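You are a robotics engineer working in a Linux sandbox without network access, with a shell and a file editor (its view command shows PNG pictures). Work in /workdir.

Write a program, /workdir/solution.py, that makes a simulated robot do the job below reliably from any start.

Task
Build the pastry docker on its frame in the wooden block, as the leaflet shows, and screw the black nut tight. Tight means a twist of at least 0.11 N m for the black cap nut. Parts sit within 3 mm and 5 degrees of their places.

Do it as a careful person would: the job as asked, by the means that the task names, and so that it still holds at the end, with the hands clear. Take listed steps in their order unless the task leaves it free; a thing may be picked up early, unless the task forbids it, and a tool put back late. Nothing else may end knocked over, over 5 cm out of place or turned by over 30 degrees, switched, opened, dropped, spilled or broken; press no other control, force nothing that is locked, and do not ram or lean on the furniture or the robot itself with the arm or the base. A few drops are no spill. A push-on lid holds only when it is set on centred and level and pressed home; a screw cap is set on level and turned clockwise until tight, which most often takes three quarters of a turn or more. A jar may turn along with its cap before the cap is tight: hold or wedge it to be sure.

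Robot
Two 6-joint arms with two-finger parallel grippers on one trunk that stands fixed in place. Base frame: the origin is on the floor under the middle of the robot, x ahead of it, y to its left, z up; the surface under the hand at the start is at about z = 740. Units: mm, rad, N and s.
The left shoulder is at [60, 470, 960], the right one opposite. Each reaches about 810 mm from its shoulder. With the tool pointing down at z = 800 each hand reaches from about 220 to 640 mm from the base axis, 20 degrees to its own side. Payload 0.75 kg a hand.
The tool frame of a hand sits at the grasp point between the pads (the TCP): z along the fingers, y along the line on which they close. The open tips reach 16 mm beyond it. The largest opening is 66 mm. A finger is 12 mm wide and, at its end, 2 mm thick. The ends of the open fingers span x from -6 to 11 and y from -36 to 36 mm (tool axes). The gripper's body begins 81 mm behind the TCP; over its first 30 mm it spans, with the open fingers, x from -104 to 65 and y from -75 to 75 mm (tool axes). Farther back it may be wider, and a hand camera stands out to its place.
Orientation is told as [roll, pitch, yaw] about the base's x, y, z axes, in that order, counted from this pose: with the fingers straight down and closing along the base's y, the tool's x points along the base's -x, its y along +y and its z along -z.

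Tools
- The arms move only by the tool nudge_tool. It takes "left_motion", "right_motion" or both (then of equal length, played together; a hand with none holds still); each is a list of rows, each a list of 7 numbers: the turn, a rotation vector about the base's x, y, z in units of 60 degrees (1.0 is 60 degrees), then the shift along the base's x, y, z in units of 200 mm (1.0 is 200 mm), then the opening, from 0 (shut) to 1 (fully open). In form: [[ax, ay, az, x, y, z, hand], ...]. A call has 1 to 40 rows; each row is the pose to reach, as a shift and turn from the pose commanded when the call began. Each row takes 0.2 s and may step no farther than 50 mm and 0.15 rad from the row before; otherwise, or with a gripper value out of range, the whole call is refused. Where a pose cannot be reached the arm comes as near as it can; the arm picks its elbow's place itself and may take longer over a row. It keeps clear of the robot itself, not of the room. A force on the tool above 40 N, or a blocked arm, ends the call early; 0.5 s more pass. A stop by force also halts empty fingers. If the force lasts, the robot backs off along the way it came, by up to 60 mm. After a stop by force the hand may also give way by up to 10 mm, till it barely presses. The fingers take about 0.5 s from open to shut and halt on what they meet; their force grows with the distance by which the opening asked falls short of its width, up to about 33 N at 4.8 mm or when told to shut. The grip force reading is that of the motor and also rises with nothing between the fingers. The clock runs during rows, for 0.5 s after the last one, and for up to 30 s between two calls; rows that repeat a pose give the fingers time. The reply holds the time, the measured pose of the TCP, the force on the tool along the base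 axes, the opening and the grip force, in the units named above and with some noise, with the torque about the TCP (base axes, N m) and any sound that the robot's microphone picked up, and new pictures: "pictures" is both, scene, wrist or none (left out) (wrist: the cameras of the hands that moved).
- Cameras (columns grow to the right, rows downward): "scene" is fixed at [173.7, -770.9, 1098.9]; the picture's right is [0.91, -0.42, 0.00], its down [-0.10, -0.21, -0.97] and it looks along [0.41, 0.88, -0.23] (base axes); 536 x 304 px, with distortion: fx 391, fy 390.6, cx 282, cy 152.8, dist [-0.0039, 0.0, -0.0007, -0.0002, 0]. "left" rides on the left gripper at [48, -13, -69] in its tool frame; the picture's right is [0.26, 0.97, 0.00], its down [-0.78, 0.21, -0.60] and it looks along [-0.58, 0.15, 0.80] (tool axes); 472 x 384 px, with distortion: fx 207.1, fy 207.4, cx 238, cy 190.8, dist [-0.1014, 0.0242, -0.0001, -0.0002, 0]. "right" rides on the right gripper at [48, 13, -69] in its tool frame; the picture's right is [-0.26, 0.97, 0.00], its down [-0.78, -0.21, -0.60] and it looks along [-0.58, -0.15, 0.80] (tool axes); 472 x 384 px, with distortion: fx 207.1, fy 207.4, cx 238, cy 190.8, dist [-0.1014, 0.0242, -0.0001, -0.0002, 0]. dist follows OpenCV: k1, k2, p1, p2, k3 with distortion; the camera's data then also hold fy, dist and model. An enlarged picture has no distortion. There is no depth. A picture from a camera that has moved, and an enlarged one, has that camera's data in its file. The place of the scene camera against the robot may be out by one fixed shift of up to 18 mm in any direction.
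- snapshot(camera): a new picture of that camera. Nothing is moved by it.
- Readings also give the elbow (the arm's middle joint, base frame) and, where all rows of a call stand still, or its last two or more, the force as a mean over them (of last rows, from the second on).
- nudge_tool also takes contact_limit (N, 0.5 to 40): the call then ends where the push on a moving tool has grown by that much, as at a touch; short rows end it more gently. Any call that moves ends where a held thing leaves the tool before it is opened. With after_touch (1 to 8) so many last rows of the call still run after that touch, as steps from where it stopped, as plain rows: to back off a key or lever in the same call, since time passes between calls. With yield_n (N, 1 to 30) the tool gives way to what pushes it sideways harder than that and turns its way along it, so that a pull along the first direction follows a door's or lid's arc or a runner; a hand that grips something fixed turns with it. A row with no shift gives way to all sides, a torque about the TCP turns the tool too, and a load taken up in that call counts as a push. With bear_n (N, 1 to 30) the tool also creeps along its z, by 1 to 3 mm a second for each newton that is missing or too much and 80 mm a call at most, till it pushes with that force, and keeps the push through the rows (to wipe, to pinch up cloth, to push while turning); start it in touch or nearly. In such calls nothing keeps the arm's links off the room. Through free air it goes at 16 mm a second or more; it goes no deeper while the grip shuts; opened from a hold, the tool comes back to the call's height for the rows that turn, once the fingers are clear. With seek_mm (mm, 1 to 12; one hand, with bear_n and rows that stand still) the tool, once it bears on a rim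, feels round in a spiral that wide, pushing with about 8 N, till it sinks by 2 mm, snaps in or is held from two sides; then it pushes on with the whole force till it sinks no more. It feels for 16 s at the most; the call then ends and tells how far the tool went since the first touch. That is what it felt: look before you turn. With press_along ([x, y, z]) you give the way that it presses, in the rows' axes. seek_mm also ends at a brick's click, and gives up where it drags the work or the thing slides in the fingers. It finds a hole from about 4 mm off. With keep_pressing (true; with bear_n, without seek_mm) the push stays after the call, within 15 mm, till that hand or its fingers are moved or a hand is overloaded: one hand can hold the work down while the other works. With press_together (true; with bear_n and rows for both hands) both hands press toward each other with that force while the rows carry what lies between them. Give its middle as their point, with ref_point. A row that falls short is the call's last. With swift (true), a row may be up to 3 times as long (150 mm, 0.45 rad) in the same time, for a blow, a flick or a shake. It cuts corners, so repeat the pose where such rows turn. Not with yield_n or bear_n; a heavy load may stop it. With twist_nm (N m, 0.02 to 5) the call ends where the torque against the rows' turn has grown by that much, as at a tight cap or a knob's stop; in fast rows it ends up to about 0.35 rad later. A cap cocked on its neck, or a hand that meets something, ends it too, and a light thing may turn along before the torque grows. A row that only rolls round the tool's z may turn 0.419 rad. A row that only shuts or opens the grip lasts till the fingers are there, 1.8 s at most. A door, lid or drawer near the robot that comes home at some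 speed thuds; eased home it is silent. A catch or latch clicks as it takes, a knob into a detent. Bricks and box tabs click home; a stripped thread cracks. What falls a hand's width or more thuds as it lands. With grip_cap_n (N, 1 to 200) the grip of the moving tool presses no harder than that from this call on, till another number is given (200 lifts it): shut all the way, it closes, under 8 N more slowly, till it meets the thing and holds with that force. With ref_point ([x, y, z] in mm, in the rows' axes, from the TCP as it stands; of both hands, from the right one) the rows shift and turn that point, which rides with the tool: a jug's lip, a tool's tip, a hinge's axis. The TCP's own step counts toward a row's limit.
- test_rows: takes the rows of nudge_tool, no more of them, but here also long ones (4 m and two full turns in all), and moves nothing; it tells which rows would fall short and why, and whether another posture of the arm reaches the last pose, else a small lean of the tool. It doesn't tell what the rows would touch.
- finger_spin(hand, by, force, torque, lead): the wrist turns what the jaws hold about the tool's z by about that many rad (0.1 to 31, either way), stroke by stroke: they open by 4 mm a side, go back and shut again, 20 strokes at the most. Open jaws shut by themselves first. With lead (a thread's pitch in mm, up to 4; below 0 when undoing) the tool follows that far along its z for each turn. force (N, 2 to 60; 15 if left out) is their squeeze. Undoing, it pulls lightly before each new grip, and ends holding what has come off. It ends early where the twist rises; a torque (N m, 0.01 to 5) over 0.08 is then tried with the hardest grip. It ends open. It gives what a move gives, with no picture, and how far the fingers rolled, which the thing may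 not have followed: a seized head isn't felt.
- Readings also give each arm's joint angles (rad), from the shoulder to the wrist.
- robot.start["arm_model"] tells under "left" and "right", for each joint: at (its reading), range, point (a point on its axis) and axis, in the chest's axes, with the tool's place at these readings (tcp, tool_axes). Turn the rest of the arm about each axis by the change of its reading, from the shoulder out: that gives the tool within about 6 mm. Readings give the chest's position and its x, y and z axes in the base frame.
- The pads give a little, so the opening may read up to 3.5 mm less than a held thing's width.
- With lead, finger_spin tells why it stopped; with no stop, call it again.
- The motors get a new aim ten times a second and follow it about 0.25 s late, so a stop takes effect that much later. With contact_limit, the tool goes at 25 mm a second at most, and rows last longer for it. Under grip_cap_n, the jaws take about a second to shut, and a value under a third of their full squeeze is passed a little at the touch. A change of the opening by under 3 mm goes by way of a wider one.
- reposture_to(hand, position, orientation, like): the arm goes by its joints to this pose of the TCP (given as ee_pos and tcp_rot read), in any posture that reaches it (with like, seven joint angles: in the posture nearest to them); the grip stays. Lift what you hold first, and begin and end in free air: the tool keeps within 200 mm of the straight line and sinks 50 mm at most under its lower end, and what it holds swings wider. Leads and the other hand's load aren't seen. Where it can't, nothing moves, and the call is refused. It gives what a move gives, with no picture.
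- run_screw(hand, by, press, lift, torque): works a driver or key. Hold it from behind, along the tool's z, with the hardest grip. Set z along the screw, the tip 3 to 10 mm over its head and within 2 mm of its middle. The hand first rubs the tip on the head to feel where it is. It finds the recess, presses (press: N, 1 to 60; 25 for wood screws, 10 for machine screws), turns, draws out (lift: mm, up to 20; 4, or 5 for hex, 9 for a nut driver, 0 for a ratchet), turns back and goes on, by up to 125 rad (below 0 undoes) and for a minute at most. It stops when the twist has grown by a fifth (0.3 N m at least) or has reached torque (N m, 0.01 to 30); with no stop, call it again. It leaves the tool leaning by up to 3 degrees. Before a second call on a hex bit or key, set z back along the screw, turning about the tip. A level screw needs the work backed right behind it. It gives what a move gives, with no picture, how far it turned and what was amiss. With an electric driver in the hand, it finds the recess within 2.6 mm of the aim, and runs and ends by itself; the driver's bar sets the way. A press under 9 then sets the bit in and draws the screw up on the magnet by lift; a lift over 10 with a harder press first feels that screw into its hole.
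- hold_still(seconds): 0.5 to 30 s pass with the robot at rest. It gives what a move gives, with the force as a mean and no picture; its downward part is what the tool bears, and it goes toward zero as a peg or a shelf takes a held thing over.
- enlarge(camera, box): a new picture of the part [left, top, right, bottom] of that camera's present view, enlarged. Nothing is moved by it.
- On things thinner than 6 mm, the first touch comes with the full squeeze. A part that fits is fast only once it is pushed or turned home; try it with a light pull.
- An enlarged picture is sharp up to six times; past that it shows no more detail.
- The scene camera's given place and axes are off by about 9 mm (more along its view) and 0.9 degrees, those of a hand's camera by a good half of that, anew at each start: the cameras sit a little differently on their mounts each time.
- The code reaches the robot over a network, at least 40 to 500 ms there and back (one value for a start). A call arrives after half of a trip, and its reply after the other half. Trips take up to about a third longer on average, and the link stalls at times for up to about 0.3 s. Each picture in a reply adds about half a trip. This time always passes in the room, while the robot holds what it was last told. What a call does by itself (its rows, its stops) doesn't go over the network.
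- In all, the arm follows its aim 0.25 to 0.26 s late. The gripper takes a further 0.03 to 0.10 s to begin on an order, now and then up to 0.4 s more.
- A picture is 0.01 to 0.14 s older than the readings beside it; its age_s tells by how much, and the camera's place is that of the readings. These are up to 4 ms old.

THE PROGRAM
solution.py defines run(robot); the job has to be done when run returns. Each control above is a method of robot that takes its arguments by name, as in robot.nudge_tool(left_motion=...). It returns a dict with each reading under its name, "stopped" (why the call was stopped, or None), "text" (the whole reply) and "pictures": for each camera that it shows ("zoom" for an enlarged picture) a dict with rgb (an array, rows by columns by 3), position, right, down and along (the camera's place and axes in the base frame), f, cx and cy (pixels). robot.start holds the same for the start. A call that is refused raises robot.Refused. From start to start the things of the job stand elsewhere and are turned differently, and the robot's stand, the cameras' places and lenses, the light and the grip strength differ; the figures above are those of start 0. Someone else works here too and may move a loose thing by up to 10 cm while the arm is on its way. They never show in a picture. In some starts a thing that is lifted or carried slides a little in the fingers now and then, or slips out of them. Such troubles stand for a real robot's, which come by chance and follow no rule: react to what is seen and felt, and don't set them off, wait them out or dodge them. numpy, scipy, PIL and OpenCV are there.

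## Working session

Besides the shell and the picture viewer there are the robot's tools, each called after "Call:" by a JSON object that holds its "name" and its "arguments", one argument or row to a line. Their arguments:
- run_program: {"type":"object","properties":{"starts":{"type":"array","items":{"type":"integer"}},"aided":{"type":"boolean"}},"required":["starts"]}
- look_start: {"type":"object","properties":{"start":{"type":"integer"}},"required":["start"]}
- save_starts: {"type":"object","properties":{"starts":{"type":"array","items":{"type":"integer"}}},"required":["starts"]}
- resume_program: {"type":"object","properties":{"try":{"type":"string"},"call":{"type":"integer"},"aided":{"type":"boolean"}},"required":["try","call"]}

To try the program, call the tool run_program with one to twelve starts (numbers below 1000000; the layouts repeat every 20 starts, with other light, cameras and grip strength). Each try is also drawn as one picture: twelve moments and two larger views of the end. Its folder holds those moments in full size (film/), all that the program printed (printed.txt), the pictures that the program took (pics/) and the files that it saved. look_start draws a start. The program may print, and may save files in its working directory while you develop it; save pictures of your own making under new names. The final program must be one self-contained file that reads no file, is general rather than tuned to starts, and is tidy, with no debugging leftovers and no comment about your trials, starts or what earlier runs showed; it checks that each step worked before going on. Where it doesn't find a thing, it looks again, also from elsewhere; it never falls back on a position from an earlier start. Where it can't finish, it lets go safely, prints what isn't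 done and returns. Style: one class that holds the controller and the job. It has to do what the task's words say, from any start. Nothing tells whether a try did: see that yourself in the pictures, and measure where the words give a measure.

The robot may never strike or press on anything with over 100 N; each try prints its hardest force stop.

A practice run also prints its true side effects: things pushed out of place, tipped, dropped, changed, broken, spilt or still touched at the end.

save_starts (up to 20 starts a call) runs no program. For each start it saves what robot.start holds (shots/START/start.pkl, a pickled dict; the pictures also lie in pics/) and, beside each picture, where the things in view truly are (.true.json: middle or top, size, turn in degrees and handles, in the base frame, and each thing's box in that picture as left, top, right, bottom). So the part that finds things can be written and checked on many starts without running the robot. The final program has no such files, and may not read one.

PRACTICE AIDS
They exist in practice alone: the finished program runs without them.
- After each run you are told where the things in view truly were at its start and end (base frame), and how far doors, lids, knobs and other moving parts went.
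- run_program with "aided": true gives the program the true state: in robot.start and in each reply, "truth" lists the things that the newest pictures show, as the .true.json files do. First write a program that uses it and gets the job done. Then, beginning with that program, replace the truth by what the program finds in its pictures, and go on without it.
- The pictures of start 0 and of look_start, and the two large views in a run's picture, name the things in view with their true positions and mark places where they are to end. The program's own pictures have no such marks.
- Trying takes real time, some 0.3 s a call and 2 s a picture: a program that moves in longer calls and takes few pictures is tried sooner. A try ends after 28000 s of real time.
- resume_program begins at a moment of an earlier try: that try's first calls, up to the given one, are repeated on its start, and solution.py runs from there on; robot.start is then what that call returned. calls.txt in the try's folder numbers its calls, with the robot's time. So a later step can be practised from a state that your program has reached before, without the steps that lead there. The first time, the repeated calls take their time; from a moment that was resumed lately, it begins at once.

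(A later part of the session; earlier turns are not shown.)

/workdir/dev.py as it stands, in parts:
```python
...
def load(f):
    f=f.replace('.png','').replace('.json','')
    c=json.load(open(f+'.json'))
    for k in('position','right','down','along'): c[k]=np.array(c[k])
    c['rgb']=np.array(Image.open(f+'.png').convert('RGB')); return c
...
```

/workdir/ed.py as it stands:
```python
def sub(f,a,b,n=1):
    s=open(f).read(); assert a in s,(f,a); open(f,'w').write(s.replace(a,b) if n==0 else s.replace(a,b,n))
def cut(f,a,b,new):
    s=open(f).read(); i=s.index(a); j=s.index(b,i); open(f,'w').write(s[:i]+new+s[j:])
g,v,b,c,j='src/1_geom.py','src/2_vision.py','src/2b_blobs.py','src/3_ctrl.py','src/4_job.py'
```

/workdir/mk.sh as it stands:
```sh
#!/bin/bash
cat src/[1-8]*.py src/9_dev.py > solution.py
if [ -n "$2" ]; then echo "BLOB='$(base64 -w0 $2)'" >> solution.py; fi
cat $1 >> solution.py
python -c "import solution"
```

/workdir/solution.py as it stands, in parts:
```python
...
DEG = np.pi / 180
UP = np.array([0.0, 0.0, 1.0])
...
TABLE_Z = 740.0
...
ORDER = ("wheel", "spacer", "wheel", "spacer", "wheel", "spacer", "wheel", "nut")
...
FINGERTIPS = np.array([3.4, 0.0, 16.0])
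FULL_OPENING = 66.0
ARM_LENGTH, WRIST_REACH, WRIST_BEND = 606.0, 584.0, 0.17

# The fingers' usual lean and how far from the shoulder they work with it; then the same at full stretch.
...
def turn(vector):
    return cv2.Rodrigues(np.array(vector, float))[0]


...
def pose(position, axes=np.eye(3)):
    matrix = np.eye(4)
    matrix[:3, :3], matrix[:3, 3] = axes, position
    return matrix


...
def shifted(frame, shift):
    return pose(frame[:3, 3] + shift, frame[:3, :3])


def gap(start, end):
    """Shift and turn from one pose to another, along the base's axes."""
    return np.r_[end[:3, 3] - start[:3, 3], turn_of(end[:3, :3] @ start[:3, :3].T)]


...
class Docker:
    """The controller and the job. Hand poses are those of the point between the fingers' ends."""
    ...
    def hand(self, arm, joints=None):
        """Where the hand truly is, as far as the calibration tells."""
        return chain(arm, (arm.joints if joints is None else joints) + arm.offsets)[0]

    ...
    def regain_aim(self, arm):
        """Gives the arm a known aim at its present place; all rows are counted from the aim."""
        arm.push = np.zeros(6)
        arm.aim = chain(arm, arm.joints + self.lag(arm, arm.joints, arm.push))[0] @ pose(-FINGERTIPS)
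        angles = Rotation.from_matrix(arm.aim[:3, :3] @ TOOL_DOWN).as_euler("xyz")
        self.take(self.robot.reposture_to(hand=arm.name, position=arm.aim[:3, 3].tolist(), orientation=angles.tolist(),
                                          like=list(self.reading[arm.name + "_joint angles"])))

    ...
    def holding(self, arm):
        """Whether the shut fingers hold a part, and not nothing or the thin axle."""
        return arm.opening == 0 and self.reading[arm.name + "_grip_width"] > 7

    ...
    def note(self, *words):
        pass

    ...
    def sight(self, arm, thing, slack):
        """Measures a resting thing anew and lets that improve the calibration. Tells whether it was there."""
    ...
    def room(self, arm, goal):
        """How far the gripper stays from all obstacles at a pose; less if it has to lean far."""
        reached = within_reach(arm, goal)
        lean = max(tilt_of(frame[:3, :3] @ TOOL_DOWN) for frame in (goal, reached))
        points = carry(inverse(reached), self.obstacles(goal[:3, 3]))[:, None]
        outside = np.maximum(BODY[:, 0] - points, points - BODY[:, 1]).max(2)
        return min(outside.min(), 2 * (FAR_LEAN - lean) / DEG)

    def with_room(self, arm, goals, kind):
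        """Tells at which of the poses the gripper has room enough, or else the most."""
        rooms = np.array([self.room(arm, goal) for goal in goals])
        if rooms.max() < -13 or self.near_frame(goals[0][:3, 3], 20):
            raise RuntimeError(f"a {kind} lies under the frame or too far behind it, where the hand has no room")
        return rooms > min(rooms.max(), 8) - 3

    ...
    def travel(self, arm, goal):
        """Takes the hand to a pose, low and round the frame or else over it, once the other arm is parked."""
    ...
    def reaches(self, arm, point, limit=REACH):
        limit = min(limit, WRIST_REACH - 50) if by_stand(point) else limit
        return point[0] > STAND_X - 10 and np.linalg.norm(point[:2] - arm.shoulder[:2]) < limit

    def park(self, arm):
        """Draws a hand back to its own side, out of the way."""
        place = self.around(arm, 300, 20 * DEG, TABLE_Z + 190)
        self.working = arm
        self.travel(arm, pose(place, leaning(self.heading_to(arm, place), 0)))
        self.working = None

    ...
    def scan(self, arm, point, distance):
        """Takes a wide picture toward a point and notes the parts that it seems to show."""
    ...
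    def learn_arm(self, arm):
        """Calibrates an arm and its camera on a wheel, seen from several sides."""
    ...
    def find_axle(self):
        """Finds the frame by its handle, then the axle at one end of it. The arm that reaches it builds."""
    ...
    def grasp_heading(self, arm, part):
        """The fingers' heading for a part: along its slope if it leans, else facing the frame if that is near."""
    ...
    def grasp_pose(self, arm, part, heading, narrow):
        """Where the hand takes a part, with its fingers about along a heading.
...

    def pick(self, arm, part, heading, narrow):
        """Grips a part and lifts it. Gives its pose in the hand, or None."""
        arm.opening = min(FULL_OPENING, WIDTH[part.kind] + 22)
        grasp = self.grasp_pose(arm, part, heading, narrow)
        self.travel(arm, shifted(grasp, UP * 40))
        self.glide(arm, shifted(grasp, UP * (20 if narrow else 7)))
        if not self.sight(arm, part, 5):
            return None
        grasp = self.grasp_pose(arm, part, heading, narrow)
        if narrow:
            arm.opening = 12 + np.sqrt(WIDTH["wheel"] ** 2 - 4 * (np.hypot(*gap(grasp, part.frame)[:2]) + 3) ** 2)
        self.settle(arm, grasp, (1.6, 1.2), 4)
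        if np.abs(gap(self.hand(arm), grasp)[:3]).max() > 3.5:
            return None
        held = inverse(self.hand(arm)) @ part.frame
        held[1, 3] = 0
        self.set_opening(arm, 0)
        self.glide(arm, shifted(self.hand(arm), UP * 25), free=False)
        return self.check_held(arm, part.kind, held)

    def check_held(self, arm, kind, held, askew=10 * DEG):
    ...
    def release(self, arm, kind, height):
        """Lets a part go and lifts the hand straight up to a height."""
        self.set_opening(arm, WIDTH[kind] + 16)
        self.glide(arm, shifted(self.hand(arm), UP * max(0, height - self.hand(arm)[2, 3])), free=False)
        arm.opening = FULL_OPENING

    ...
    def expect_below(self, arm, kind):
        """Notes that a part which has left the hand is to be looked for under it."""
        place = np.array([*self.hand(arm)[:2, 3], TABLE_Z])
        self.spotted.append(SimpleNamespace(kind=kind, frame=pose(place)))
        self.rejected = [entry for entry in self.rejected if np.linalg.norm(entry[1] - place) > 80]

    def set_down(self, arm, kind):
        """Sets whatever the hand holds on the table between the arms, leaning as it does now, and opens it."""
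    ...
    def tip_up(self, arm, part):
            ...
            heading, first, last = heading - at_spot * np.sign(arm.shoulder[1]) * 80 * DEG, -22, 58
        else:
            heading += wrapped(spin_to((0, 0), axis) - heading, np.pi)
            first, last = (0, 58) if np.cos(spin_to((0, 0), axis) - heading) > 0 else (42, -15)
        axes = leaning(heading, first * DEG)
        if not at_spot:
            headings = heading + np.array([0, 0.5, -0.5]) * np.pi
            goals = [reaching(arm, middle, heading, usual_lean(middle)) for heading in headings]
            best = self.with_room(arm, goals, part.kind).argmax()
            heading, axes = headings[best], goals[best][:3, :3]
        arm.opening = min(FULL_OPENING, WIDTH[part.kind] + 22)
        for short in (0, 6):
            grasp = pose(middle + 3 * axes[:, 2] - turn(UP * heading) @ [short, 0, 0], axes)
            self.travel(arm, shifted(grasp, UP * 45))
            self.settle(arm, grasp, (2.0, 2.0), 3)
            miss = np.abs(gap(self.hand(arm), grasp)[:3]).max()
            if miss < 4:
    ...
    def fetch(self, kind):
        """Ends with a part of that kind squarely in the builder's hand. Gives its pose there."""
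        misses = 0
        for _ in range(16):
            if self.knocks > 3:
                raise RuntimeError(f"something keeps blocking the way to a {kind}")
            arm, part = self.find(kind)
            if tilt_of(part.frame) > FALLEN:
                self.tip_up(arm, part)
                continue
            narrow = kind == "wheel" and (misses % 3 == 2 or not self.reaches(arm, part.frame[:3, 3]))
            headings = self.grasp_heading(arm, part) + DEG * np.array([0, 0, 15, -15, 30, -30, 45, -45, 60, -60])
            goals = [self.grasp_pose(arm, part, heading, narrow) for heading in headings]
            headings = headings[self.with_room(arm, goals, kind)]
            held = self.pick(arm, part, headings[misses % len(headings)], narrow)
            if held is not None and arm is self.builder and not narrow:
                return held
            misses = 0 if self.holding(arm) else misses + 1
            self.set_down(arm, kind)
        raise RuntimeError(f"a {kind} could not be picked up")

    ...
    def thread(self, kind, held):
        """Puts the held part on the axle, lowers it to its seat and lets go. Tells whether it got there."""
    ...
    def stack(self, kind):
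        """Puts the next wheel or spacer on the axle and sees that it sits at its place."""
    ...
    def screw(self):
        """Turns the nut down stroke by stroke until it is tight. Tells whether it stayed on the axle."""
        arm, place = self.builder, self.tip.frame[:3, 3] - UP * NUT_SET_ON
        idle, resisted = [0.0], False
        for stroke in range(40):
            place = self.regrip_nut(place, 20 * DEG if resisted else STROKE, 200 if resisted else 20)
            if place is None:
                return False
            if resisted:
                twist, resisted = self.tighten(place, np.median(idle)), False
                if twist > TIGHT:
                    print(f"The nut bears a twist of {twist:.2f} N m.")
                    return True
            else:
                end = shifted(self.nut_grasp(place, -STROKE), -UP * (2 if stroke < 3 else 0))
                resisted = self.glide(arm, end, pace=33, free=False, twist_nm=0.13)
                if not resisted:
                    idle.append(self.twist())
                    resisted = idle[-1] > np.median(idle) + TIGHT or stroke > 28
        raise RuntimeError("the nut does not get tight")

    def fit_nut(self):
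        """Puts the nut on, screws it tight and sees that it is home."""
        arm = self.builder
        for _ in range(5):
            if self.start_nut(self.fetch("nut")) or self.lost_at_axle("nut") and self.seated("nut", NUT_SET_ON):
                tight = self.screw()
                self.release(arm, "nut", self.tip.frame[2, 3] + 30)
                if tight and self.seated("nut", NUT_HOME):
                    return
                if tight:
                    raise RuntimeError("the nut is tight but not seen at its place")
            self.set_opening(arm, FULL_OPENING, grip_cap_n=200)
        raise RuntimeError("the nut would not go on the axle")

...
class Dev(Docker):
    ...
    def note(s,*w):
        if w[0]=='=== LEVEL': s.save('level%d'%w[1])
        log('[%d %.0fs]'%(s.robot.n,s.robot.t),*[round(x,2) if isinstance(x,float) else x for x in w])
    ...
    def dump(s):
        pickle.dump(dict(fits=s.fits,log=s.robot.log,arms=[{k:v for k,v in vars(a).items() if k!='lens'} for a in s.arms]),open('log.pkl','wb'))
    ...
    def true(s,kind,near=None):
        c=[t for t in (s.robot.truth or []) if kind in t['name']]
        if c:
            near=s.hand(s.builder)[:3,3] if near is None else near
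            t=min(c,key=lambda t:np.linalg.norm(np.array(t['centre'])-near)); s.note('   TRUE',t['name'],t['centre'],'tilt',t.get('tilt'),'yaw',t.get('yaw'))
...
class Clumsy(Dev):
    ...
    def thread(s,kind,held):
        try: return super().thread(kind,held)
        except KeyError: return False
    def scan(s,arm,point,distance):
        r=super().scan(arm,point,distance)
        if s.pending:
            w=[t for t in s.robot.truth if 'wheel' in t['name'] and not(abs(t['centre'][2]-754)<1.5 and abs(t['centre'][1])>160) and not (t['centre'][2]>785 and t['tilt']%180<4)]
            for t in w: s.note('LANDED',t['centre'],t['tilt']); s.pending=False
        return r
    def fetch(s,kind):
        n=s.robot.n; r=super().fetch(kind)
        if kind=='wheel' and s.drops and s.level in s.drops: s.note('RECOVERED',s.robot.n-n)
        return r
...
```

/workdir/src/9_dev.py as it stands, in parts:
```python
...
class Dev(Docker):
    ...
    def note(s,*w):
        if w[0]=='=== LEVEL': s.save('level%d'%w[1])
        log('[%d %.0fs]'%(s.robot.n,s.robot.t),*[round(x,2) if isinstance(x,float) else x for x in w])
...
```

```bash
cd /workdir && python - <<'E'
from ed import *
sub(j,'''            narrow = kind == "wheel" and (misses % 3 == 2 or not self.reaches(arm, part.frame[:3, 3]))
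            headings = self.grasp_heading(arm, part) + DEG * np.array([0, 0, 15, -15, 30, -30, 45, -45, 60, -60])
            goals = [self.grasp_pose(arm, part, heading, narrow) for heading in headings]
            headings = headings[self.with_room(arm, goals, kind)]
            held = self.pick(arm, part, headings[misses % len(headings)], narrow)
''','''            heading, narrow = self.choose_grasp(arm, part, misses)
            held = self.pick(arm, part, heading, narrow)
''')
sub(j,'''    def pick(self, arm, part, heading, narrow):''','''    def choose_grasp(self, arm, part, misses):
        """A heading at which the hand has room to take a part, and whether by a narrow grip. Misses vary them."""
        headings = self.grasp_heading(arm, part) + DEG * np.array([0, 0, 15, -15, 30, -30, 45, -45, 60, -60])
        grips = (False,) if part.kind != "wheel" else (True,) if misses % 3 == 2 else (False, True)
        grasps = [(heading, narrow) for narrow in grips for heading in headings]
        roomy = self.with_room(arm, [self.grasp_pose(arm, part, *grasp) for grasp in grasps], part.kind)
        return grasps[roomy[misses % len(roomy)]]

    def pick(self, arm, part, heading, narrow):''')
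sub(j,'''        """Tells at which of the poses the gripper has room enough, or else the most."""''','''        """The numbers of those poses at which the gripper has room enough, or else the most."""''')
sub(j,'''        return rooms > min(rooms.max(), 8) - 3''','''        return np.flatnonzero(rooms > min(rooms.max(), 8) - 3)''')
sub(j,'''self.with_room(arm, goals, part.kind).argmax()''','''self.with_room(arm, goals, part.kind)[0]''')
sub(j,'''        held[1, 3] = 0
        self.set_opening(arm, 0)
''','''        held[1, 3] = 0
        if narrow:
            self.set_opening(arm, 0, grip_cap_n=GENTLE_GRIP)
        self.set_opening(arm, 0, grip_cap_n=FULL_GRIP)
''')
sub(j,'''200 if resisted else 20)''','''FULL_GRIP if resisted else 20)''')
sub(j,'''FULL_OPENING, grip_cap_n=200)''','''FULL_OPENING, grip_cap_n=FULL_GRIP)''')
sub(g,'''FULL_OPENING = 66.0
''','''FULL_OPENING = 66.0
GENTLE_GRIP, FULL_GRIP = 6, 200
''')
E
cat > x15.py <<'E'
STACK=2
PL=[(692,68),(660,75),(705,100),(630,95),(680,60),(650,110),(712,140),(645,77)]
class Far(Dev):
    trace=False
    def glide(s,arm,*goals,**k):
        r=super().glide(arm,*goals,**k)
        if s.trace:
            h=s.hand(arm); s.note('   glide',goals[-1][:3,3],'miss',gap(goals[-1],h)[:3],'lean',float(np.degrees(np.arccos(-h[2,2]))),'F',s.reading[arm.name+'_wrist_force'])
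        return r
    def set_opening(s,arm,o,**k):
        r=super().set_opening(arm,o,**k)
        if s.trace: s.note('   grip',o,k,r)
        return r
    def pick(s,arm,part,heading,narrow):
        if part.frame[0,3]>595 and abs(part.frame[1,3])<150:
            q=s.grasp_pose(arm,part,heading,narrow)
            s.note('FARPICK',part.frame[:3,3],float(heading/DEG),narrow,'lean',float(np.degrees(np.arccos(-q[2,2]))),'room',float(s.room(arm,q))); s.trace=True
        r=super().pick(arm,part,heading,narrow)
        if s.trace: s.note('FARRESULT',s.holding(arm),s.reading[arm.name+'_grip_width']); s.true('block')
        s.trace=False; return r
    def put_far(s,p):
        arm=s.builder if p[1]>0 else s.helper
        s.set_down(s.builder,'wheel')
        for _ in range(3):
            place=s.spotted[-1].frame[:3,3]
            part=[q for q in s.scan(arm,place,190)[1] if q.kind=='wheel'][0]; s.sight(arm,part,14)
            s.trace=True; s.pick(arm,part,s.grasp_heading(arm,part),True); s.note('HARNESS width',s.reading[arm.name+'_grip_width'])
            if s.holding(arm): break
            s.note('HARNESS miss'); s.set_down(arm,'wheel')
        fake=SimpleNamespace(kind='wheel',frame=pose(p+[10,6*np.sign(p[1]),0]))
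        g=s.grasp_pose(arm,fake,*s.choose_grasp(arm,fake,2))
        s.travel(arm,shifted(g,UP*35))
        if s.holding(arm): s.glide(arm,shifted(g,UP*2),pace=8,free=False)
        s.release(arm,'wheel',TABLE_Z+60)
        s.park(arm); s.spotted=[]; s.expect_below(arm,'wheel'); s.spotted[-1].frame=pose(p); s.note('FAR',p)
    def build(s):
        for arm in s.arms: s.regain_aim(arm)
        for arm in (s.helper,s.builder): s.learn_arm(arm)
        s.find_axle()
        for kind in ORDER[:STACK]:
            s.stack(kind); s.level+=1
        held=s.fetch('wheel')
        k=int(abs(s.robot.start['left_ee_pos'][0])*10)
        for n in range(6):
            p=np.array([*PL[(k+n)%len(PL)],TABLE_Z+0.])
            if n==2: p[1]=-p[1]-15
            s.put_far(p)
            held=s.fetch('wheel'); s.note('GOT')
        s.note('THREADED',s.thread('wheel',held))
def run(robot):
    d=Far(robot)
    try: d.run()
    finally: d.dump()
E
cat > roommap.py <<'E'
from solution import *
import sys
class R: start=pickle.load(open('shots/4/start.pkl','rb'))
d=Docker(R); d.tip=SimpleNamespace(frame=pose([536,64.5,865.5])); d.handle=np.array([536,-50.,818]); d.level=int(sys.argv[1])
kind=sys.argv[2]
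xs=[200,250,310,460,500,540,580,615,640,665,690,715]
print('     '+''.join('%11d'%x for x in xs))
for y in (400,170,135,110,90,70,50,30,0,-50,-90,-135):
    row=''
    for x in xs:
        if 470<x<605 and abs(y)<120: row+='          #'; continue
        arm=d.arms[0] if y>-5 else d.arms[1]
        part=SimpleNamespace(kind=kind,frame=pose([x,y,740.],turn(UP*0.1)))
        try:
            h,n=d.choose_grasp(arm,part,0); q=d.grasp_pose(arm,part,h,n)
            row+='%11s'%('%s%d/%d/%d'%('n'*n,min(d.room(arm,q),9),round(h/DEG),np.degrees(np.arcsin(-q[2,0]))))
        except RuntimeError: row+='          -'
    print('%5d'%y+row)
E
./mk.sh x15.py && time python roommap.py 6 wheel
```

```text
             200        250        310        460        500        540        580        615        640        665        690        715
  400    9/0/-20    9/0/-20   9/-16/24   9/-10/24    9/-9/24    9/-8/24    9/-8/24    9/-7/24    9/-7/24    9/-7/24    9/-6/24    9/-6/24
  170    9/0/-20    9/0/-20   9/-50/24   9/-37/24   9/-34/24   9/-32/24   9/-30/24   9/-28/24   9/-27/24   9/-26/27   9/-25/34   9/-25/42
  135    9/0/-20    9/0/-20   9/-53/24   9/-40/24   8/-63/24   9/-92/24   9/-90/24   9/-76/37   6/-30/25   9/-29/32   9/-28/40  n9/-27/43
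  110    9/0/-20    9/0/-20   9/-55/24   9/-31/24          #          #          #  n9/-90/40  n7/-62/34   9/-46/41   6/-30/44  n0/-44/49
   90    9/0/-20    9/0/-20   9/-57/24   9/-19/24          #          #          # -10/-62/28  -1/-48/36   6/-47/45  n9/-46/42          -
   70    9/0/-20    9/0/-20   9/-58/24    9/-4/24          #          #          #n-10/-63/32 n-1/-65/43  n7/-48/44  n1/-32/46          -
   50    9/0/-20    9/0/-20   9/-59/24    9/-1/24          #          #          # n-8/-64/36 n-7/-66/52 n-6/-50/52          -          -
   30    9/0/-20    9/0/-20   9/-60/24     9/2/24          #          #          #          -          -          -          -          -
    0    9/0/-20    9/0/-20   9/-62/24     9/2/24          #          #          #          -          -          -          -          -
  -50    9/0/-20    9/0/-20    9/59/24     9/4/24          #          #          #          -  n-3/66/47   n0/50/45          -          -
  -90    9/0/-20    9/0/-20    9/57/24    9/-1/24          #          #          #  n-4/77/38    3/63/42   n9/47/37   n9/31/43          -
 -135    9/0/-20    9/0/-20    9/53/24    9/20/24    9/53/24    9/92/24    9/90/26   n9/73/27    8/30/26    9/29/32    9/28/40   n9/27/42
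real	0m5.949s
user	0m6.045s
sys	0m0.052s
```

Call:
{"name": "run_program", "arguments": {
  "starts": [2,5,8],
  "aided": true
}}

```text
start 2: the program ran to its end; ended at 742 s after 450 calls; force stops 0; side effects: none; picture: runs/042_start2/film.png
truly, at the start (base frame, mm): spiked wheel middle [513.0, 200.0, 754.0], turned -91.0 degrees; red spacer middle [626.0, -200.0, 754.0], turned -90.0 degrees; spiked wheel middle [511.0, -210.0, 754.0], turned -78.0 degrees; red spacer middle [626.0, 192.0, 754.0], turned -91.0 degrees; spiked wheel middle [623.0, 280.0, 754.0], turned -71.0 degrees; red spacer middle [506.0, -298.0, 754.0], turned -90.0 degrees; spiked wheel middle [616.0, -290.0, 754.0], turned -83.0 degrees; black cap nut middle [518.0, 288.0, 757.0], turned -91.0 degrees; docker frame middle [536.0, -13.0, 817.0], turned -90.0 degrees; yellow cutting board middle [566.0, -250.0, 744.0], turned -90.0 degrees; wooden assembly block middle [536.0, 0.0, 783.0], turned -90.0 degrees; yellow cutting board middle [572.0, 239.0, 744.0], turned -91.0 degrees
truly, at the end (base frame, mm): spiked wheel middle [710.0, 148.0, 745.0], turned 38.0 degrees; red spacer middle [626.0, -200.0, 754.0], turned -90.0 degrees; spiked wheel middle [383.0, 75.0, 745.0], turned -81.0 degrees; red spacer middle [516.0, 63.0, 799.0], turned -119.0 degrees; spiked wheel middle [517.0, 63.0, 789.0], turned -110.0 degrees; red spacer middle [506.0, -298.0, 754.0], turned -90.0 degrees; spiked wheel middle [616.0, -290.0, 754.0], turned -83.0 degrees; black cap nut middle [517.0, 290.0, 757.0], turned -90.0 degrees; yellow cutting board middle [566.0, -250.0, 744.0], turned -90.0 degrees; yellow cutting board middle [571.0, 242.0, 744.0], turned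 -90.0 degrees; docker frame middle [525.0, -15.0, 817.0], turned -84.0 degrees; wooden assembly block middle [523.0, -1.0, 783.0], turned -83.0 degrees
Not done: a wheel lies under the frame or too far behind it, where the hand has no room. Still to fit: wheel, spacer, wheel, spacer, wheel, nut.

start 5: the program ran to its end; ended at 573 s after 311 calls; force stops 0; side effects: none; picture: runs/042_start5/film.png
truly, at the start (base frame, mm): spiked wheel middle [511.0, 197.0, 754.0], turned -89.0 degrees; red spacer middle [625.0, -182.0, 754.0], turned -85.0 degrees; spiked wheel middle [511.0, -202.0, 754.0], turned -73.0 degrees; red spacer middle [624.0, 195.0, 754.0], turned -89.0 degrees; spiked wheel middle [617.0, 282.0, 754.0], turned -69.0 degrees; red spacer middle [513.0, -290.0, 754.0], turned -85.0 degrees; spiked wheel middle [622.0, -273.0, 754.0], turned -78.0 degrees; black cap nut middle [512.0, 285.0, 757.0], turned -89.0 degrees; docker frame middle [536.0, -13.0, 817.0], turned -90.0 degrees; yellow cutting board middle [569.0, -237.0, 744.0], turned -85.0 degrees; wooden assembly block middle [536.0, 0.0, 783.0], turned -90.0 degrees; yellow cutting board middle [568.0, 238.0, 744.0], turned -89.0 degrees
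truly, at the end (base frame, mm): spiked wheel middle [539.0, 64.0, 789.0], turned -122.0 degrees; red spacer middle [624.0, -183.0, 754.0], turned -85.0 degrees; spiked wheel middle [510.0, -202.0, 754.0], turned -73.0 degrees; red spacer middle [539.0, 65.0, 799.0], turned -123.0 degrees; spiked wheel middle [437.0, 87.0, 745.0], turned 133.0 degrees; red spacer middle [512.0, -290.0, 754.0], turned -85.0 degrees; spiked wheel middle [385.0, -68.0, 745.0], turned -28.0 degrees; black cap nut middle [504.0, 286.0, 757.0], turned -93.0 degrees; yellow cutting board middle [568.0, -237.0, 744.0], turned -85.0 degrees; yellow cutting board middle [556.0, 236.0, 744.0], turned -92.0 degrees; docker frame middle [538.0, -14.0, 817.0], turned -92.0 degrees; wooden assembly block middle [537.0, 0.0, 783.0], turned -91.0 degrees
Not done: a wheel lies under the frame or too far behind it, where the hand has no room. Still to fit: wheel, spacer, wheel, spacer, wheel, nut.

start 8: the program ran to its end; ended at 675 s after 379 calls; force stops 0; side effects: none; picture: runs/042_start8/film.png
truly, at the start (base frame, mm): spiked wheel middle [508.0, 210.0, 754.0], turned -90.0 degrees; red spacer middle [653.0, -212.0, 754.0], turned -104.0 degrees; spiked wheel middle [539.0, -194.0, 754.0], turned -92.0 degrees; red spacer middle [621.0, 205.0, 754.0], turned -90.0 degrees; spiked wheel middle [616.0, 292.0, 754.0], turned -70.0 degrees; red spacer middle [513.0, -279.0, 754.0], turned -104.0 degrees; spiked wheel middle [622.0, -297.0, 754.0], turned -97.0 degrees; black cap nut middle [511.0, 298.0, 757.0], turned -90.0 degrees; docker frame middle [536.0, -13.0, 817.0], turned -90.0 degrees; yellow cutting board middle [583.0, -246.0, 744.0], turned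 -104.0 degrees; wooden assembly block middle [536.0, 0.0, 783.0], turned -90.0 degrees
truly, at the end (base frame, mm): spiked wheel middle [538.0, 65.0, 789.0], turned -120.0 degrees; red spacer middle [653.0, -212.0, 754.0], turned -104.0 degrees; spiked wheel middle [539.0, -194.0, 754.0], turned -92.0 degrees; red spacer middle [538.0, 65.0, 799.0], turned -125.0 degrees; spiked wheel middle [538.0, 64.0, 809.0], turned -180.0 degrees; red spacer middle [513.0, -279.0, 754.0], turned -104.0 degrees; spiked wheel middle [622.0, -297.0, 754.0], turned -97.0 degrees; black cap nut middle [509.0, 302.0, 757.0], turned -89.0 degrees; yellow cutting board middle [565.0, 256.0, 744.0], turned -88.0 degrees; yellow cutting board middle [583.0, -246.0, 744.0], turned -104.0 degrees; docker frame middle [537.0, -14.0, 817.0], turned -91.0 degrees; wooden assembly block middle [536.0, 0.0, 783.0], turned -90.0 degrees
The docker is built and its nut is tight.
```

```bash
cd /workdir && for d in runs/042_start*; do echo == $d; grep -E "FAR|HARNESS|  grip|GOT|STOPPED|block" $d/log.txt | sed -e 's/TRUE wooden assembly//' -e "s/{'grip_cap_n': //" | cut -c1-120; done
```

```text
== runs/042_start2
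  [53] STOPPED nudge_tool stopped in row 17 (left hand): the held thing left the tool; the commanded pose is now the mea
[158 240s]    grip 0 6} 44.7
[159 241s]    grip 0 200} 43.8
[160 243s] FARRESULT False 1.3
[160 243s]     block [536.0, 0.0, 783.0] tilt 0 yaw -90.0
[160 243s] HARNESS width 1.3
[160 243s] HARNESS miss
[170 258s]    grip 0 6} 44.3
[171 259s]    grip 0 200} 43.8
[173 260s] FARRESULT True 43.8
[173 260s]     block [536.0, 0.0, 783.0] tilt 0 yaw -90.0
[173 260s] HARNESS width 43.8
[178 277s] FAR [680.  60. 740.]
[183 286s] FARPICK [683.71  73.66 742.83] -32.43 True lean 42.5 room 8.5
[188 295s]    grip 0 6} 36.8
[189 296s]    grip 0 200} 36.1
[191 297s] FARRESULT True 36.1
[191 297s]     block [536.0, 0.0, 783.0] tilt 0 yaw -90.0
  [192] STOPPED nudge_tool stopped in row 11 (left hand): the held thing left the tool; the commanded pose is now the me
[202 314s] FARPICK [621.49  22.98 742.23] -68.52 True lean 51.0 room -5.54
[209 326s] FARRESULT False 55.3
[209 326s]     block [536.0, 0.0, 783.0] tilt 0 yaw -90.0
[214 333s] FARPICK [621.76  22.54 741.12] -38.54 False lean 41.5 room -10.93
[221 345s] FARRESULT False 65.5
[221 345s]     block [534.0, 0.0, 783.0] tilt 0 yaw -89.0
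[226 351s] FARPICK [621.51  22.77 741.88] -68.54 True lean 51.5 room -5.63
[233 363s] FARRESULT False 55.7
[233 363s]     block [534.0, 0.0, 783.0] tilt 0 yaw -89.0
[238 370s] FARPICK [621.57  22.39 741.3 ] -68.56 True lean 52.5 room -7.0
[245 382s] FARRESULT False 55.7
[245 382s]     block [531.0, 0.0, 783.0] tilt 0 yaw -87.0
[250 388s] FARPICK [620.72  22.96 741.42] -68.56 True lean 50.5 room -6.29
[257 400s] FARRESULT False 55.1
[257 400s]     block [527.0, -1.0, 783.0] tilt 0 yaw -86.0
[262 406s] FARPICK [621.13  22.54 740.9 ] -68.57 True lean 52.0 room -6.04
[270 420s]    grip 0 6} 37.4
[271 421s]    grip 0 200} 36.0
[273 423s] FARRESULT True 36.0
[273 423s]     block [523.0, -1.0, 783.0] tilt 0 yaw -83.0
[288 448s] GOT
[302 470s]    grip 0 6} 44.4
[303 471s]    grip 0 200} 43.8
[305 472s] FARRESULT True 43.8
[305 472s]     block [523.0, -1.0, 783.0] tilt 0 yaw -83.0
[305 472s] HARNESS width 43.8
[310 487s] FAR [650. 110. 740.]
[313 492s] FARPICK [655.78 115.05 744.66] -48.86 False lean 34.5 room 28.79
[321 505s]    grip 0 200} 39.4
[323 506s] FARRESULT True 39.4
[323 506s]     block [523.0, -1.0, 783.0] tilt 0 yaw -83.0
[337 530s] GOT
[350 557s]    grip 0 6} 37.1
[351 558s]    grip 0 200} 36.3
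[353 559s] FARRESULT True 36.3
[353 559s]     block [523.0, -1.0, 783.0] tilt 0 yaw -83.0
[353 559s] HARNESS width 36.3
[358 576s] FAR [ 712. -155.  740.]
[386 628s] GOT
[398 649s]    grip 0 6} 44.5
[399 650s]    grip 0 200} 43.4
[401 651s] FARRESULT True 43.4
[401 651s]     block [523.0, -1.0, 783.0] tilt 0 yaw -83.0
[401 651s] HARNESS width 43.4
[406 666s] FAR [645.  77. 740.]
[409 672s] FARPICK [649.75  88.02 741.75] -32.93 False lean 37.0 room 13.42
[414 681s]    grip 0 200} 49.4
[416 682s] FARRESULT True 49.4
[416 682s]     block [523.0, -1.0, 783.0] tilt 0 yaw -83.0
[430 706s] GOT
[442 726s]    grip 0 6} 44.7
[443 726s]    grip 0 200} 43.9
[445 728s] FARRESULT True 43.9
[445 728s]     block [523.0, -1.0, 783.0] tilt 0 yaw -83.0
[445 728s] HARNESS width 43.9
== runs/042_start5
[119 188s]    grip 0 6} 44.5
[120 190s]    grip 0 200} 43.5
[122 191s] FARRESULT True 43.5
[122 191s]     block [537.0, 0.0, 783.0] tilt 0 yaw -91.0
[122 191s] HARNESS width 43.5
[127 207s] FAR [650. 110. 740.]
[130 213s] FARPICK [656.55 112.64 745.48] -58.22 False lean 35.0 room 28.0
[136 224s]    grip 0 200} 9.3
[138 225s] FARRESULT True 9.3
[138 225s]     block [537.0, 0.0, 783.0] tilt 0 yaw -91.0
[192 331s] GOT
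[205 354s]    grip 0 6} 44.4
[206 356s]    grip 0 200} 43.7
[208 357s] FARRESULT True 43.7
[208 357s]     block [537.0, 0.0, 783.0] tilt 0 yaw -91.0
[208 357s] HARNESS width 43.7
[213 375s] FAR [712. 140. 740.]
[216 381s] FARPICK [709.74 147.55 741.11] -26.39 False lean 45.0 room 8.0
[223 393s]    grip 0 200} 49.8
[225 395s] FARRESULT True 49.8
[225 395s]     block [537.0, 0.0, 783.0] tilt 0 yaw -91.0
[240 426s] GOT
[255 457s]    grip 0 6} 44.4
[256 458s]    grip 0 200} 43.7
[258 460s] FARRESULT True 43.7
[258 460s]     block [537.0, 0.0, 783.0] tilt 0 yaw -91.0
[258 460s] HARNESS width 43.7
[263 476s] FAR [645. -92. 740.]
[266 482s] FARPICK [ 654.95 -100.04  743.91] 31.87 False lean 36.5 room 8.24
[272 494s]    grip 0 200} 49.7
[274 495s] FARRESULT True 49.7
[274 495s]     block [537.0, 0.0, 783.0] tilt 0 yaw -91.0
[289 528s] GOT
[302 554s]    grip 0 6} 44.3
[303 555s]    grip 0 200} 43.9
[305 556s] FARRESULT True 43.9
[305 556s]     block [537.0, 0.0, 783.0] tilt 0 yaw -91.0
[305 556s] HARNESS width 43.9
== runs/042_start8
[110 164s]    grip 0 6} 44.2
[111 166s]    grip 0 200} 43.9
[113 167s] FARRESULT True 43.9
[113 167s]     block [536.0, 0.0, 783.0] tilt 0 yaw -90.0
[113 167s] HARNESS width 43.9
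[118 185s] FAR [705. 100. 740.]
[121 190s] FARPICK [713.97 108.54 743.64] -28.93 True lean 49.0 room -0.0
[128 202s]    grip 0 6} 44.1
[129 204s]    grip 0 200} 43.8
[131 205s] FARRESULT True 43.8
[131 205s]     block [536.0, 0.0, 783.0] tilt 0 yaw -90.0
[145 232s] GOT
[157 254s]    grip 0 6} 44.4
[158 255s]    grip 0 200} 43.8
[160 256s] FARRESULT True 43.8
[160 256s]     block [536.0, 0.0, 783.0] tilt 0 yaw -90.0
[160 256s] HARNESS width 43.8
[165 272s] FAR [630.  95. 740.]
[168 277s] FARPICK [640.66 110.53 743.27] -61.76 True lean 29.0 room 6.23
[173 287s]    grip 0 6} 36.9
[174 288s]    grip 0 200} 36.4
[176 289s] FARRESULT True 36.4
[176 289s]     block [536.0, 0.0, 783.0] tilt 0 yaw -90.0
[190 314s] GOT
[205 345s]    grip 0 6} 44.8
[206 346s]    grip 0 200} 43.4
[208 348s] FARRESULT True 43.4
[208 348s]     block [536.0, 0.0, 783.0] tilt 0 yaw -90.0
[208 348s] HARNESS width 43.4
[213 366s] FAR [680. -75. 740.]
[216 371s] FARPICK [685.87 -86.21 742.21] 46.53 True lean 44.0 room 10.0
[222 382s]    grip 0 6} 44.6
[223 383s]    grip 0 200} 43.7
[225 385s] FARRESULT True 43.7
[225 385s]     block [536.0, 0.0, 783.0] tilt 0 yaw -90.0
[240 418s] GOT
[252 439s]    grip 0 6} 44.4
[253 440s]    grip 0 200} 44.0
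[255 442s] FARRESULT True 44.0
[255 442s]     block [536.0, 0.0, 783.0] tilt 0 yaw -90.0
[255 442s] HARNESS width 44.0
[260 458s] FAR [650. 110. 740.]
[263 463s] FARPICK [654.4  117.21 743.29] -30.69 False lean 33.5 room 15.78
[268 473s]    grip 0 200} 49.8
[270 475s] FARRESULT True 49.8
[270 475s]     block [536.0, 0.0, 783.0] tilt 0 yaw -90.0
[270 475s] GOT
[282 498s]    grip 0 6} 44.2
[283 499s]    grip 0 200} 43.7
[285 500s] FARRESULT True 43.7
[285 500s]     block [536.0, 0.0, 783.0] tilt 0 yaw -90.0
[285 500s] HARNESS width 43.7
[290 518s] FAR [712. 140. 740.]
[293 524s] FARPICK [714.68 147.16 743.17] -26.25 True lean 39.5 room 19.0
[299 534s]    grip 0 6} 37.1
[300 536s]    grip 0 200} 36.3
[302 537s] FARRESULT True 36.3
[302 537s]     block [536.0, 0.0, 783.0] tilt 0 yaw -90.0
[318 565s] GOT
[330 587s]    grip 0 6} 44.2
[331 588s]    grip 0 200} 43.8
[333 590s] FARRESULT True 43.8
[333 590s]     block [536.0, 0.0, 783.0] tilt 0 yaw -90.0
[333 590s] HARNESS width 43.8
[338 606s] FAR [645.  77. 740.]
[341 611s] FARPICK [654.99  86.24 742.53] -32.82 False lean 38.0 room 6.85
[346 621s]    grip 0 200} 50.0
[348 622s] FARRESULT True 50.0
[348 622s]     block [536.0, 0.0, 783.0] tilt 0 yaw -90.0
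[362 647s] GOT
```

```bash
cd /workdir && ./mk.sh x11.py
```

```text
(no output)
```

Call:
{"name": "run_program", "arguments": {
  "starts": [3,6,9,12,15],
  "aided": true
}}

```text
start 3: the program ran to its end; ended at 903 s after 524 calls; force stops 0; side effects: none; picture: runs/043_start3/film.png
truly, at the start (base frame, mm): spiked wheel middle [508.0, 210.0, 754.0], turned -90.0 degrees; red spacer middle [648.0, -198.0, 754.0], turned -99.0 degrees; spiked wheel middle [533.0, -190.0, 754.0], turned -87.0 degrees; red spacer middle [621.0, 205.0, 754.0], turned -90.0 degrees; spiked wheel middle [616.0, 292.0, 754.0], turned -70.0 degrees; red spacer middle [515.0, -277.0, 754.0], turned -99.0 degrees; spiked wheel middle [625.0, -286.0, 754.0], turned -92.0 degrees; black cap nut middle [511.0, 298.0, 757.0], turned -90.0 degrees; docker frame middle [536.0, -13.0, 817.0], turned -90.0 degrees; wooden assembly block middle [536.0, 0.0, 783.0], turned -90.0 degrees; yellow cutting board middle [581.0, -238.0, 744.0], turned -99.0 degrees; yellow cutting board middle [566.0, 250.0, 744.0], turned -90.0 degrees
truly, at the end (base frame, mm): spiked wheel middle [536.0, 63.0, 809.0], turned 28.0 degrees; red spacer middle [537.0, 64.0, 839.0], turned -137.0 degrees; spiked wheel middle [536.0, 63.0, 829.0], turned 178.0 degrees; spiked wheel middle [536.0, 64.0, 789.0], turned -112.0 degrees; red spacer middle [536.0, 63.0, 819.0], turned -69.0 degrees; spiked wheel middle [537.0, 63.0, 849.0], turned -61.0 degrees; black cap nut middle [537.0, 64.0, 864.0], turned -97.0 degrees; yellow cutting board middle [566.0, 249.0, 744.0], turned -90.0 degrees; yellow cutting board middle [581.0, -238.0, 744.0], turned -99.0 degrees; docker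 frame middle [534.0, -15.0, 817.0], turned -91.0 degrees; wooden assembly block middle [535.0, -1.0, 783.0], turned -91.0 degrees
The nut bears a twist of 0.33 N m.
The docker is built and its nut is tight.

start 6: the program ran to its end; ended at 956 s after 513 calls; force stops 0; side effects: none; picture: runs/043_start6/film.png
truly, at the start (base frame, mm): spiked wheel middle [509.0, 213.0, 754.0], turned -89.0 degrees; red spacer middle [626.0, -200.0, 754.0], turned -90.0 degrees; spiked wheel middle [511.0, -210.0, 754.0], turned -78.0 degrees; red spacer middle [622.0, 211.0, 754.0], turned -89.0 degrees; spiked wheel middle [615.0, 298.0, 754.0], turned -69.0 degrees; red spacer middle [506.0, -298.0, 754.0], turned -90.0 degrees; spiked wheel middle [616.0, -290.0, 754.0], turned -83.0 degrees; black cap nut middle [510.0, 301.0, 757.0], turned -89.0 degrees; docker frame middle [536.0, -13.0, 817.0], turned -90.0 degrees; wooden assembly block middle [536.0, 0.0, 783.0], turned -90.0 degrees; yellow cutting board middle [566.0, -250.0, 744.0], turned -90.0 degrees; yellow cutting board middle [566.0, 255.0, 744.0], turned -89.0 degrees
truly, at the end (base frame, mm): spiked wheel middle [537.0, 65.0, 789.0], turned -120.0 degrees; red spacer middle [537.0, 65.0, 839.0], turned -61.0 degrees; spiked wheel middle [537.0, 65.0, 829.0], turned -60.0 degrees; spiked wheel middle [537.0, 65.0, 809.0], turned -121.0 degrees; red spacer middle [537.0, 65.0, 819.0], turned -60.0 degrees; spiked wheel middle [537.0, 65.0, 849.0], turned -31.0 degrees; black cap nut middle [537.0, 65.0, 864.0], turned -95.0 degrees; yellow cutting board middle [566.0, -250.0, 744.0], turned -90.0 degrees; yellow cutting board middle [566.0, 254.0, 744.0], turned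 -88.0 degrees; docker frame middle [535.0, -13.0, 817.0], turned -91.0 degrees; wooden assembly block middle [535.0, 0.0, 783.0], turned -91.0 degrees
The nut bears a twist of 0.20 N m.
The docker is built and its nut is tight.

start 9: the program ran to its end; ended at 644 s after 391 calls; force stops 0; side effects: none; picture: runs/043_start9/film.png
truly, at the start (base frame, mm): spiked wheel middle [509.0, 210.0, 754.0], turned -95.0 degrees; red spacer middle [633.0, -199.0, 754.0], turned -94.0 degrees; spiked wheel middle [518.0, -201.0, 754.0], turned -82.0 degrees; red spacer middle [621.0, 194.0, 754.0], turned -95.0 degrees; spiked wheel middle [624.0, 282.0, 754.0], turned -75.0 degrees; red spacer middle [507.0, -288.0, 754.0], turned -94.0 degrees; spiked wheel middle [617.0, -288.0, 754.0], turned -87.0 degrees; black cap nut middle [520.0, 297.0, 757.0], turned -95.0 degrees; docker frame middle [536.0, -13.0, 817.0], turned -90.0 degrees; wooden assembly block middle [536.0, 0.0, 783.0], turned -90.0 degrees; yellow cutting board middle [570.0, -244.0, 744.0], turned -94.0 degrees
truly, at the end (base frame, mm): spiked wheel middle [535.0, 65.0, 789.0], turned -120.0 degrees; red spacer middle [560.0, 148.0, 749.0], turned 177.0 degrees; spiked wheel middle [536.0, 65.0, 809.0], turned -120.0 degrees; red spacer middle [536.0, 65.0, 799.0], turned -69.0 degrees; spiked wheel middle [617.0, -288.0, 754.0], turned -87.0 degrees; black cap nut middle [519.0, 296.0, 757.0], turned -95.0 degrees; yellow cutting board middle [570.0, -244.0, 744.0], turned -94.0 degrees; yellow cutting board middle [570.0, 243.0, 744.0], turned -95.0 degrees; docker frame middle [536.0, -13.0, 817.0], turned -90.0 degrees; wooden assembly block middle [536.0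, 0.0, 783.0], turned -90.0 degrees
Not done: no spacer was found within reach. Still to fit: spacer, wheel, nut.

start 12: the program ran to its end; ended at 376 s after 244 calls; force stops 0; side effects: none; picture: runs/043_start12/film.png
truly, at the start (base frame, mm): spiked wheel middle [508.0, 210.0, 754.0], turned -90.0 degrees; red spacer middle [625.0, -179.0, 754.0], turned -88.0 degrees; spiked wheel middle [510.0, -193.0, 754.0], turned -76.0 degrees; red spacer middle [621.0, 205.0, 754.0], turned -90.0 degrees; spiked wheel middle [616.0, 292.0, 754.0], turned -70.0 degrees; red spacer middle [509.0, -281.0, 754.0], turned -88.0 degrees; spiked wheel middle [618.0, -269.0, 754.0], turned -81.0 degrees; black cap nut middle [511.0, 298.0, 757.0], turned -90.0 degrees; docker frame middle [536.0, -13.0, 817.0], turned -90.0 degrees; yellow cutting board middle [567.0, -231.0, 744.0], turned -88.0 degrees; wooden assembly block middle [536.0, 0.0, 783.0], turned -90.0 degrees
truly, at the end (base frame, mm): spiked wheel middle [536.0, 65.0, 789.0], turned -117.0 degrees; red spacer middle [534.0, 65.0, 828.0], turned -131.0 degrees; spiked wheel middle [512.0, -193.0, 754.0], turned -76.0 degrees; red spacer middle [535.0, 65.0, 799.0], turned 160.0 degrees; spiked wheel middle [535.0, 65.0, 809.0], turned -118.0 degrees; red spacer middle [521.0, 55.0, 818.0], turned -56.0 degrees; spiked wheel middle [620.0, -269.0, 754.0], turned -81.0 degrees; black cap nut middle [509.0, 290.0, 757.0], turned -92.0 degrees; yellow cutting board middle [562.0, 241.0, 744.0], turned -92.0 degrees; yellow cutting board middle [569.0, -230.0, 744.0], turned -88.0 degrees; docker frame middle [535.0, -13.0, 817.0], turned -89.0 degrees
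Not done: a spacer went on the axle but is not seen at its place. Still to fit: spacer, wheel, spacer, wheel, nut.

start 15: the program ran to its end; ended at 906 s after 468 calls; force stops 0; side effects: none; picture: runs/043_start15/film.png
truly, at the start (base frame, mm): spiked wheel middle [510.0, 215.0, 754.0], turned -96.0 degrees; red spacer middle [626.0, -200.0, 754.0], turned -90.0 degrees; spiked wheel middle [511.0, -210.0, 754.0], turned -78.0 degrees; red spacer middle [622.0, 198.0, 754.0], turned -96.0 degrees; spiked wheel middle [625.0, 285.0, 754.0], turned -76.0 degrees; red spacer middle [506.0, -298.0, 754.0], turned -90.0 degrees; spiked wheel middle [616.0, -290.0, 754.0], turned -83.0 degrees; black cap nut middle [521.0, 302.0, 757.0], turned -96.0 degrees; docker frame middle [536.0, -13.0, 817.0], turned -90.0 degrees; wooden assembly block middle [536.0, 0.0, 783.0], turned -90.0 degrees; yellow cutting board middle [566.0, -250.0, 744.0], turned -90.0 degrees; yellow cutting board middle [571.0, 249.0, 744.0], turned -96.0 degrees
truly, at the end (base frame, mm): spiked wheel middle [538.0, 62.0, 789.0], turned -120.0 degrees; red spacer middle [539.0, 61.0, 839.0], turned -126.0 degrees; spiked wheel middle [539.0, 61.0, 829.0], turned -61.0 degrees; red spacer middle [538.0, 61.0, 799.0], turned -133.0 degrees; spiked wheel middle [538.0, 61.0, 809.0], turned -121.0 degrees; red spacer middle [539.0, 61.0, 819.0], turned -61.0 degrees; spiked wheel middle [539.0, 61.0, 849.0], turned -31.0 degrees; black cap nut middle [540.0, 62.0, 864.0], turned -103.0 degrees; yellow cutting board middle [566.0, -250.0, 744.0], turned -90.0 degrees; yellow cutting board middle [576.0, 253.0, 744.0], turned -96.0 degrees; docker frame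 middle [537.0, -17.0, 817.0], turned -91.0 degrees; wooden assembly block middle [537.0, -3.0, 783.0], turned -90.0 degrees
The nut bears a twist of 0.26 N m.
The docker is built and its nut is tight.
```

```bash
cd /workdir && for d in runs/043_start*; do echo == $d; grep -E "DROP|TIP UP|STOPPED|LEVEL" $d/log.txt | cut -c1-100 | tr '\n' ';' | sed 's/=== LEVEL/L/g; s/  */ /g'; echo; done; echo; awk '/LEVEL 5/{f=1} f' runs/043_start9/log.txt | grep -v -E "calibration|scan \[\]" | cut -c1-130 | head -50
```

```text
== runs/043_start12
[66 98s] L 1;[80 118s] DROP spacer [547.62 72.73 911.24];[116 168s] L 2;[140 201s] L 3;[166 245s] DROP spacer [361.87 -0.56 773.35];[185 279s] DROP spacer [550.77 76.64 910.63];
== runs/043_start15
[65 108s] L 1;[90 146s] L 2;[114 184s] L 3;[146 248s] DROP spacer [443.13 27.43 898.34];[175 292s] L 4;[190 325s] DROP wheel [361.58 0.44 772.45];[218 376s] L 5;[249 443s] DROP spacer [518.12 52. 898.93];[283 498s] L 6;[324 578s] L 7; [455] STOPPED nudge_tool stopped in row 6 (left hand): the torque grew by the amount asked; the co;[467 900s] L 8;
== runs/043_start3
 [53] STOPPED nudge_tool stopped in row 16 (left hand): the held thing left the tool; the commanded; [79] STOPPED nudge_tool stopped in row 4 (left hand): the held thing left the tool; the commanded ;[88 128s] L 1;[105 151s] DROP spacer [573.86 129.69 891.47];[123 177s] DROP spacer [542.9 82.65 894.54];[153 217s] L 2;[178 253s] L 3;[220 323s] L 4;[249 382s] DROP wheel [494.65 53.29 895.05];[276 421s] L 5;[308 484s] DROP spacer [527.44 65.22 911.52];[341 528s] L 6;[381 598s] L 7; [513] STOPPED nudge_tool stopped in row 5 (left hand): the torque grew by the amount asked; the co;[523 897s] L 8;
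== runs/043_start6
[68 106s] L 1;[82 129s] DROP spacer [541.68 62.36 910.57];[108 168s] DROP spacer [580.5 92.03 896.61];[115 178s] TIP UP spacer [595.42 120.98 750.03] [-0.87 0.49 0. ];[153 244s] L 2;[179 284s] L 3;[225 365s] L 4;[239 394s] DROP wheel [ 438.05 -103.82 898.6 ];[258 428s] DROP wheel [359.43 -2.96 770.66];[288 480s] L 5;[331 561s] L 6;[370 635s] L 7; [500] STOPPED nudge_tool stopped in row 5 (left hand): the torque grew by the amount asked; the co;[512 950s] L 8;
== runs/043_start9
[77 111s] L 1;[91 130s] DROP spacer [578.55 130.66 895.76];[109 155s] DROP spacer [542.53 77.55 896.09];[140 201s] DROP spacer tilted [370.48 5.88 803.26];[171 248s] L 2;[196 284s] L 3;[228 343s] DROP spacer [415.78 21.98 871.46];[260 383s] L 4;[299 452s] L 5;

[299 452s] === LEVEL 5
[301 456s] scan [('nut', [519.0, 303.0])]
[305 463s] scan [('nut', [523.0, 299.0])]
[311 476s] scan [('spacer', [582.0, -81.0])]
[314 484s] scan [('wheel', [619.0, -288.0])]
[321 498s] scan [('wheel', [629.0, -1.0])]
[323 502s] scan [('nut', [520.0, 298.0])]
[326 509s] scan [('wheel', [619.0, -286.0])]
[332 520s] scan [('wheel', [624.0, -285.0])]
[334 524s] scan [('wheel', [616.0, -282.0])]
[336 530s] scan [('wheel', [745.0, -156.0]), ('wheel', [623.0, -280.0])]
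[338 533s] scan [('wheel', [616.0, -287.0])]
[340 537s] scan [('wheel', [621.0, -288.0])]
[342 543s] scan [('wheel', [622.0, -292.0])]
[344 546s] scan [('wheel', [621.0, -284.0])]
[347 554s] scan [('spacer', [558.0, 149.0]), ('nut', [520.0, 302.0])]
[349 558s] scan [('wheel', [552.0, -27.0]), ('spacer', [559.0, 151.0])]
[350 558s] seen spacer [561.41 146.86 747.47] axis [ 1.15 57.25] score 0.45
[350 558s]    TRUE red spacer [560.0, 148.0, 749.0] tilt 90 yaw 177.0
[351 558s] seen spacer [565.76 147.36 735.85] axis [-0.03  0.09] score 0.17
[351 558s]    TRUE red spacer [560.0, 148.0, 749.0] tilt 90 yaw 177.0
[353 563s] scan [('wheel', [532.0, 82.0]), ('wheel', [532.0, 38.0])]
[355 566s] scan [('nut', [526.0, 300.0])]
[369 596s] scan [('nut', [521.0, 298.0])]
[372 603s] scan [('wheel', [620.0, -287.0])]
[378 614s] scan [('wheel', [627.0, -288.0])]
[380 618s] scan [('wheel', [620.0, -281.0])]
[384 628s] scan [('wheel', [618.0, -287.0])]
[386 631s] scan [('wheel', [619.0, -294.0])]
[388 637s] scan [('wheel', [618.0, -294.0])]
[390 640s] scan [('wheel', [623.0, -283.0])]
```

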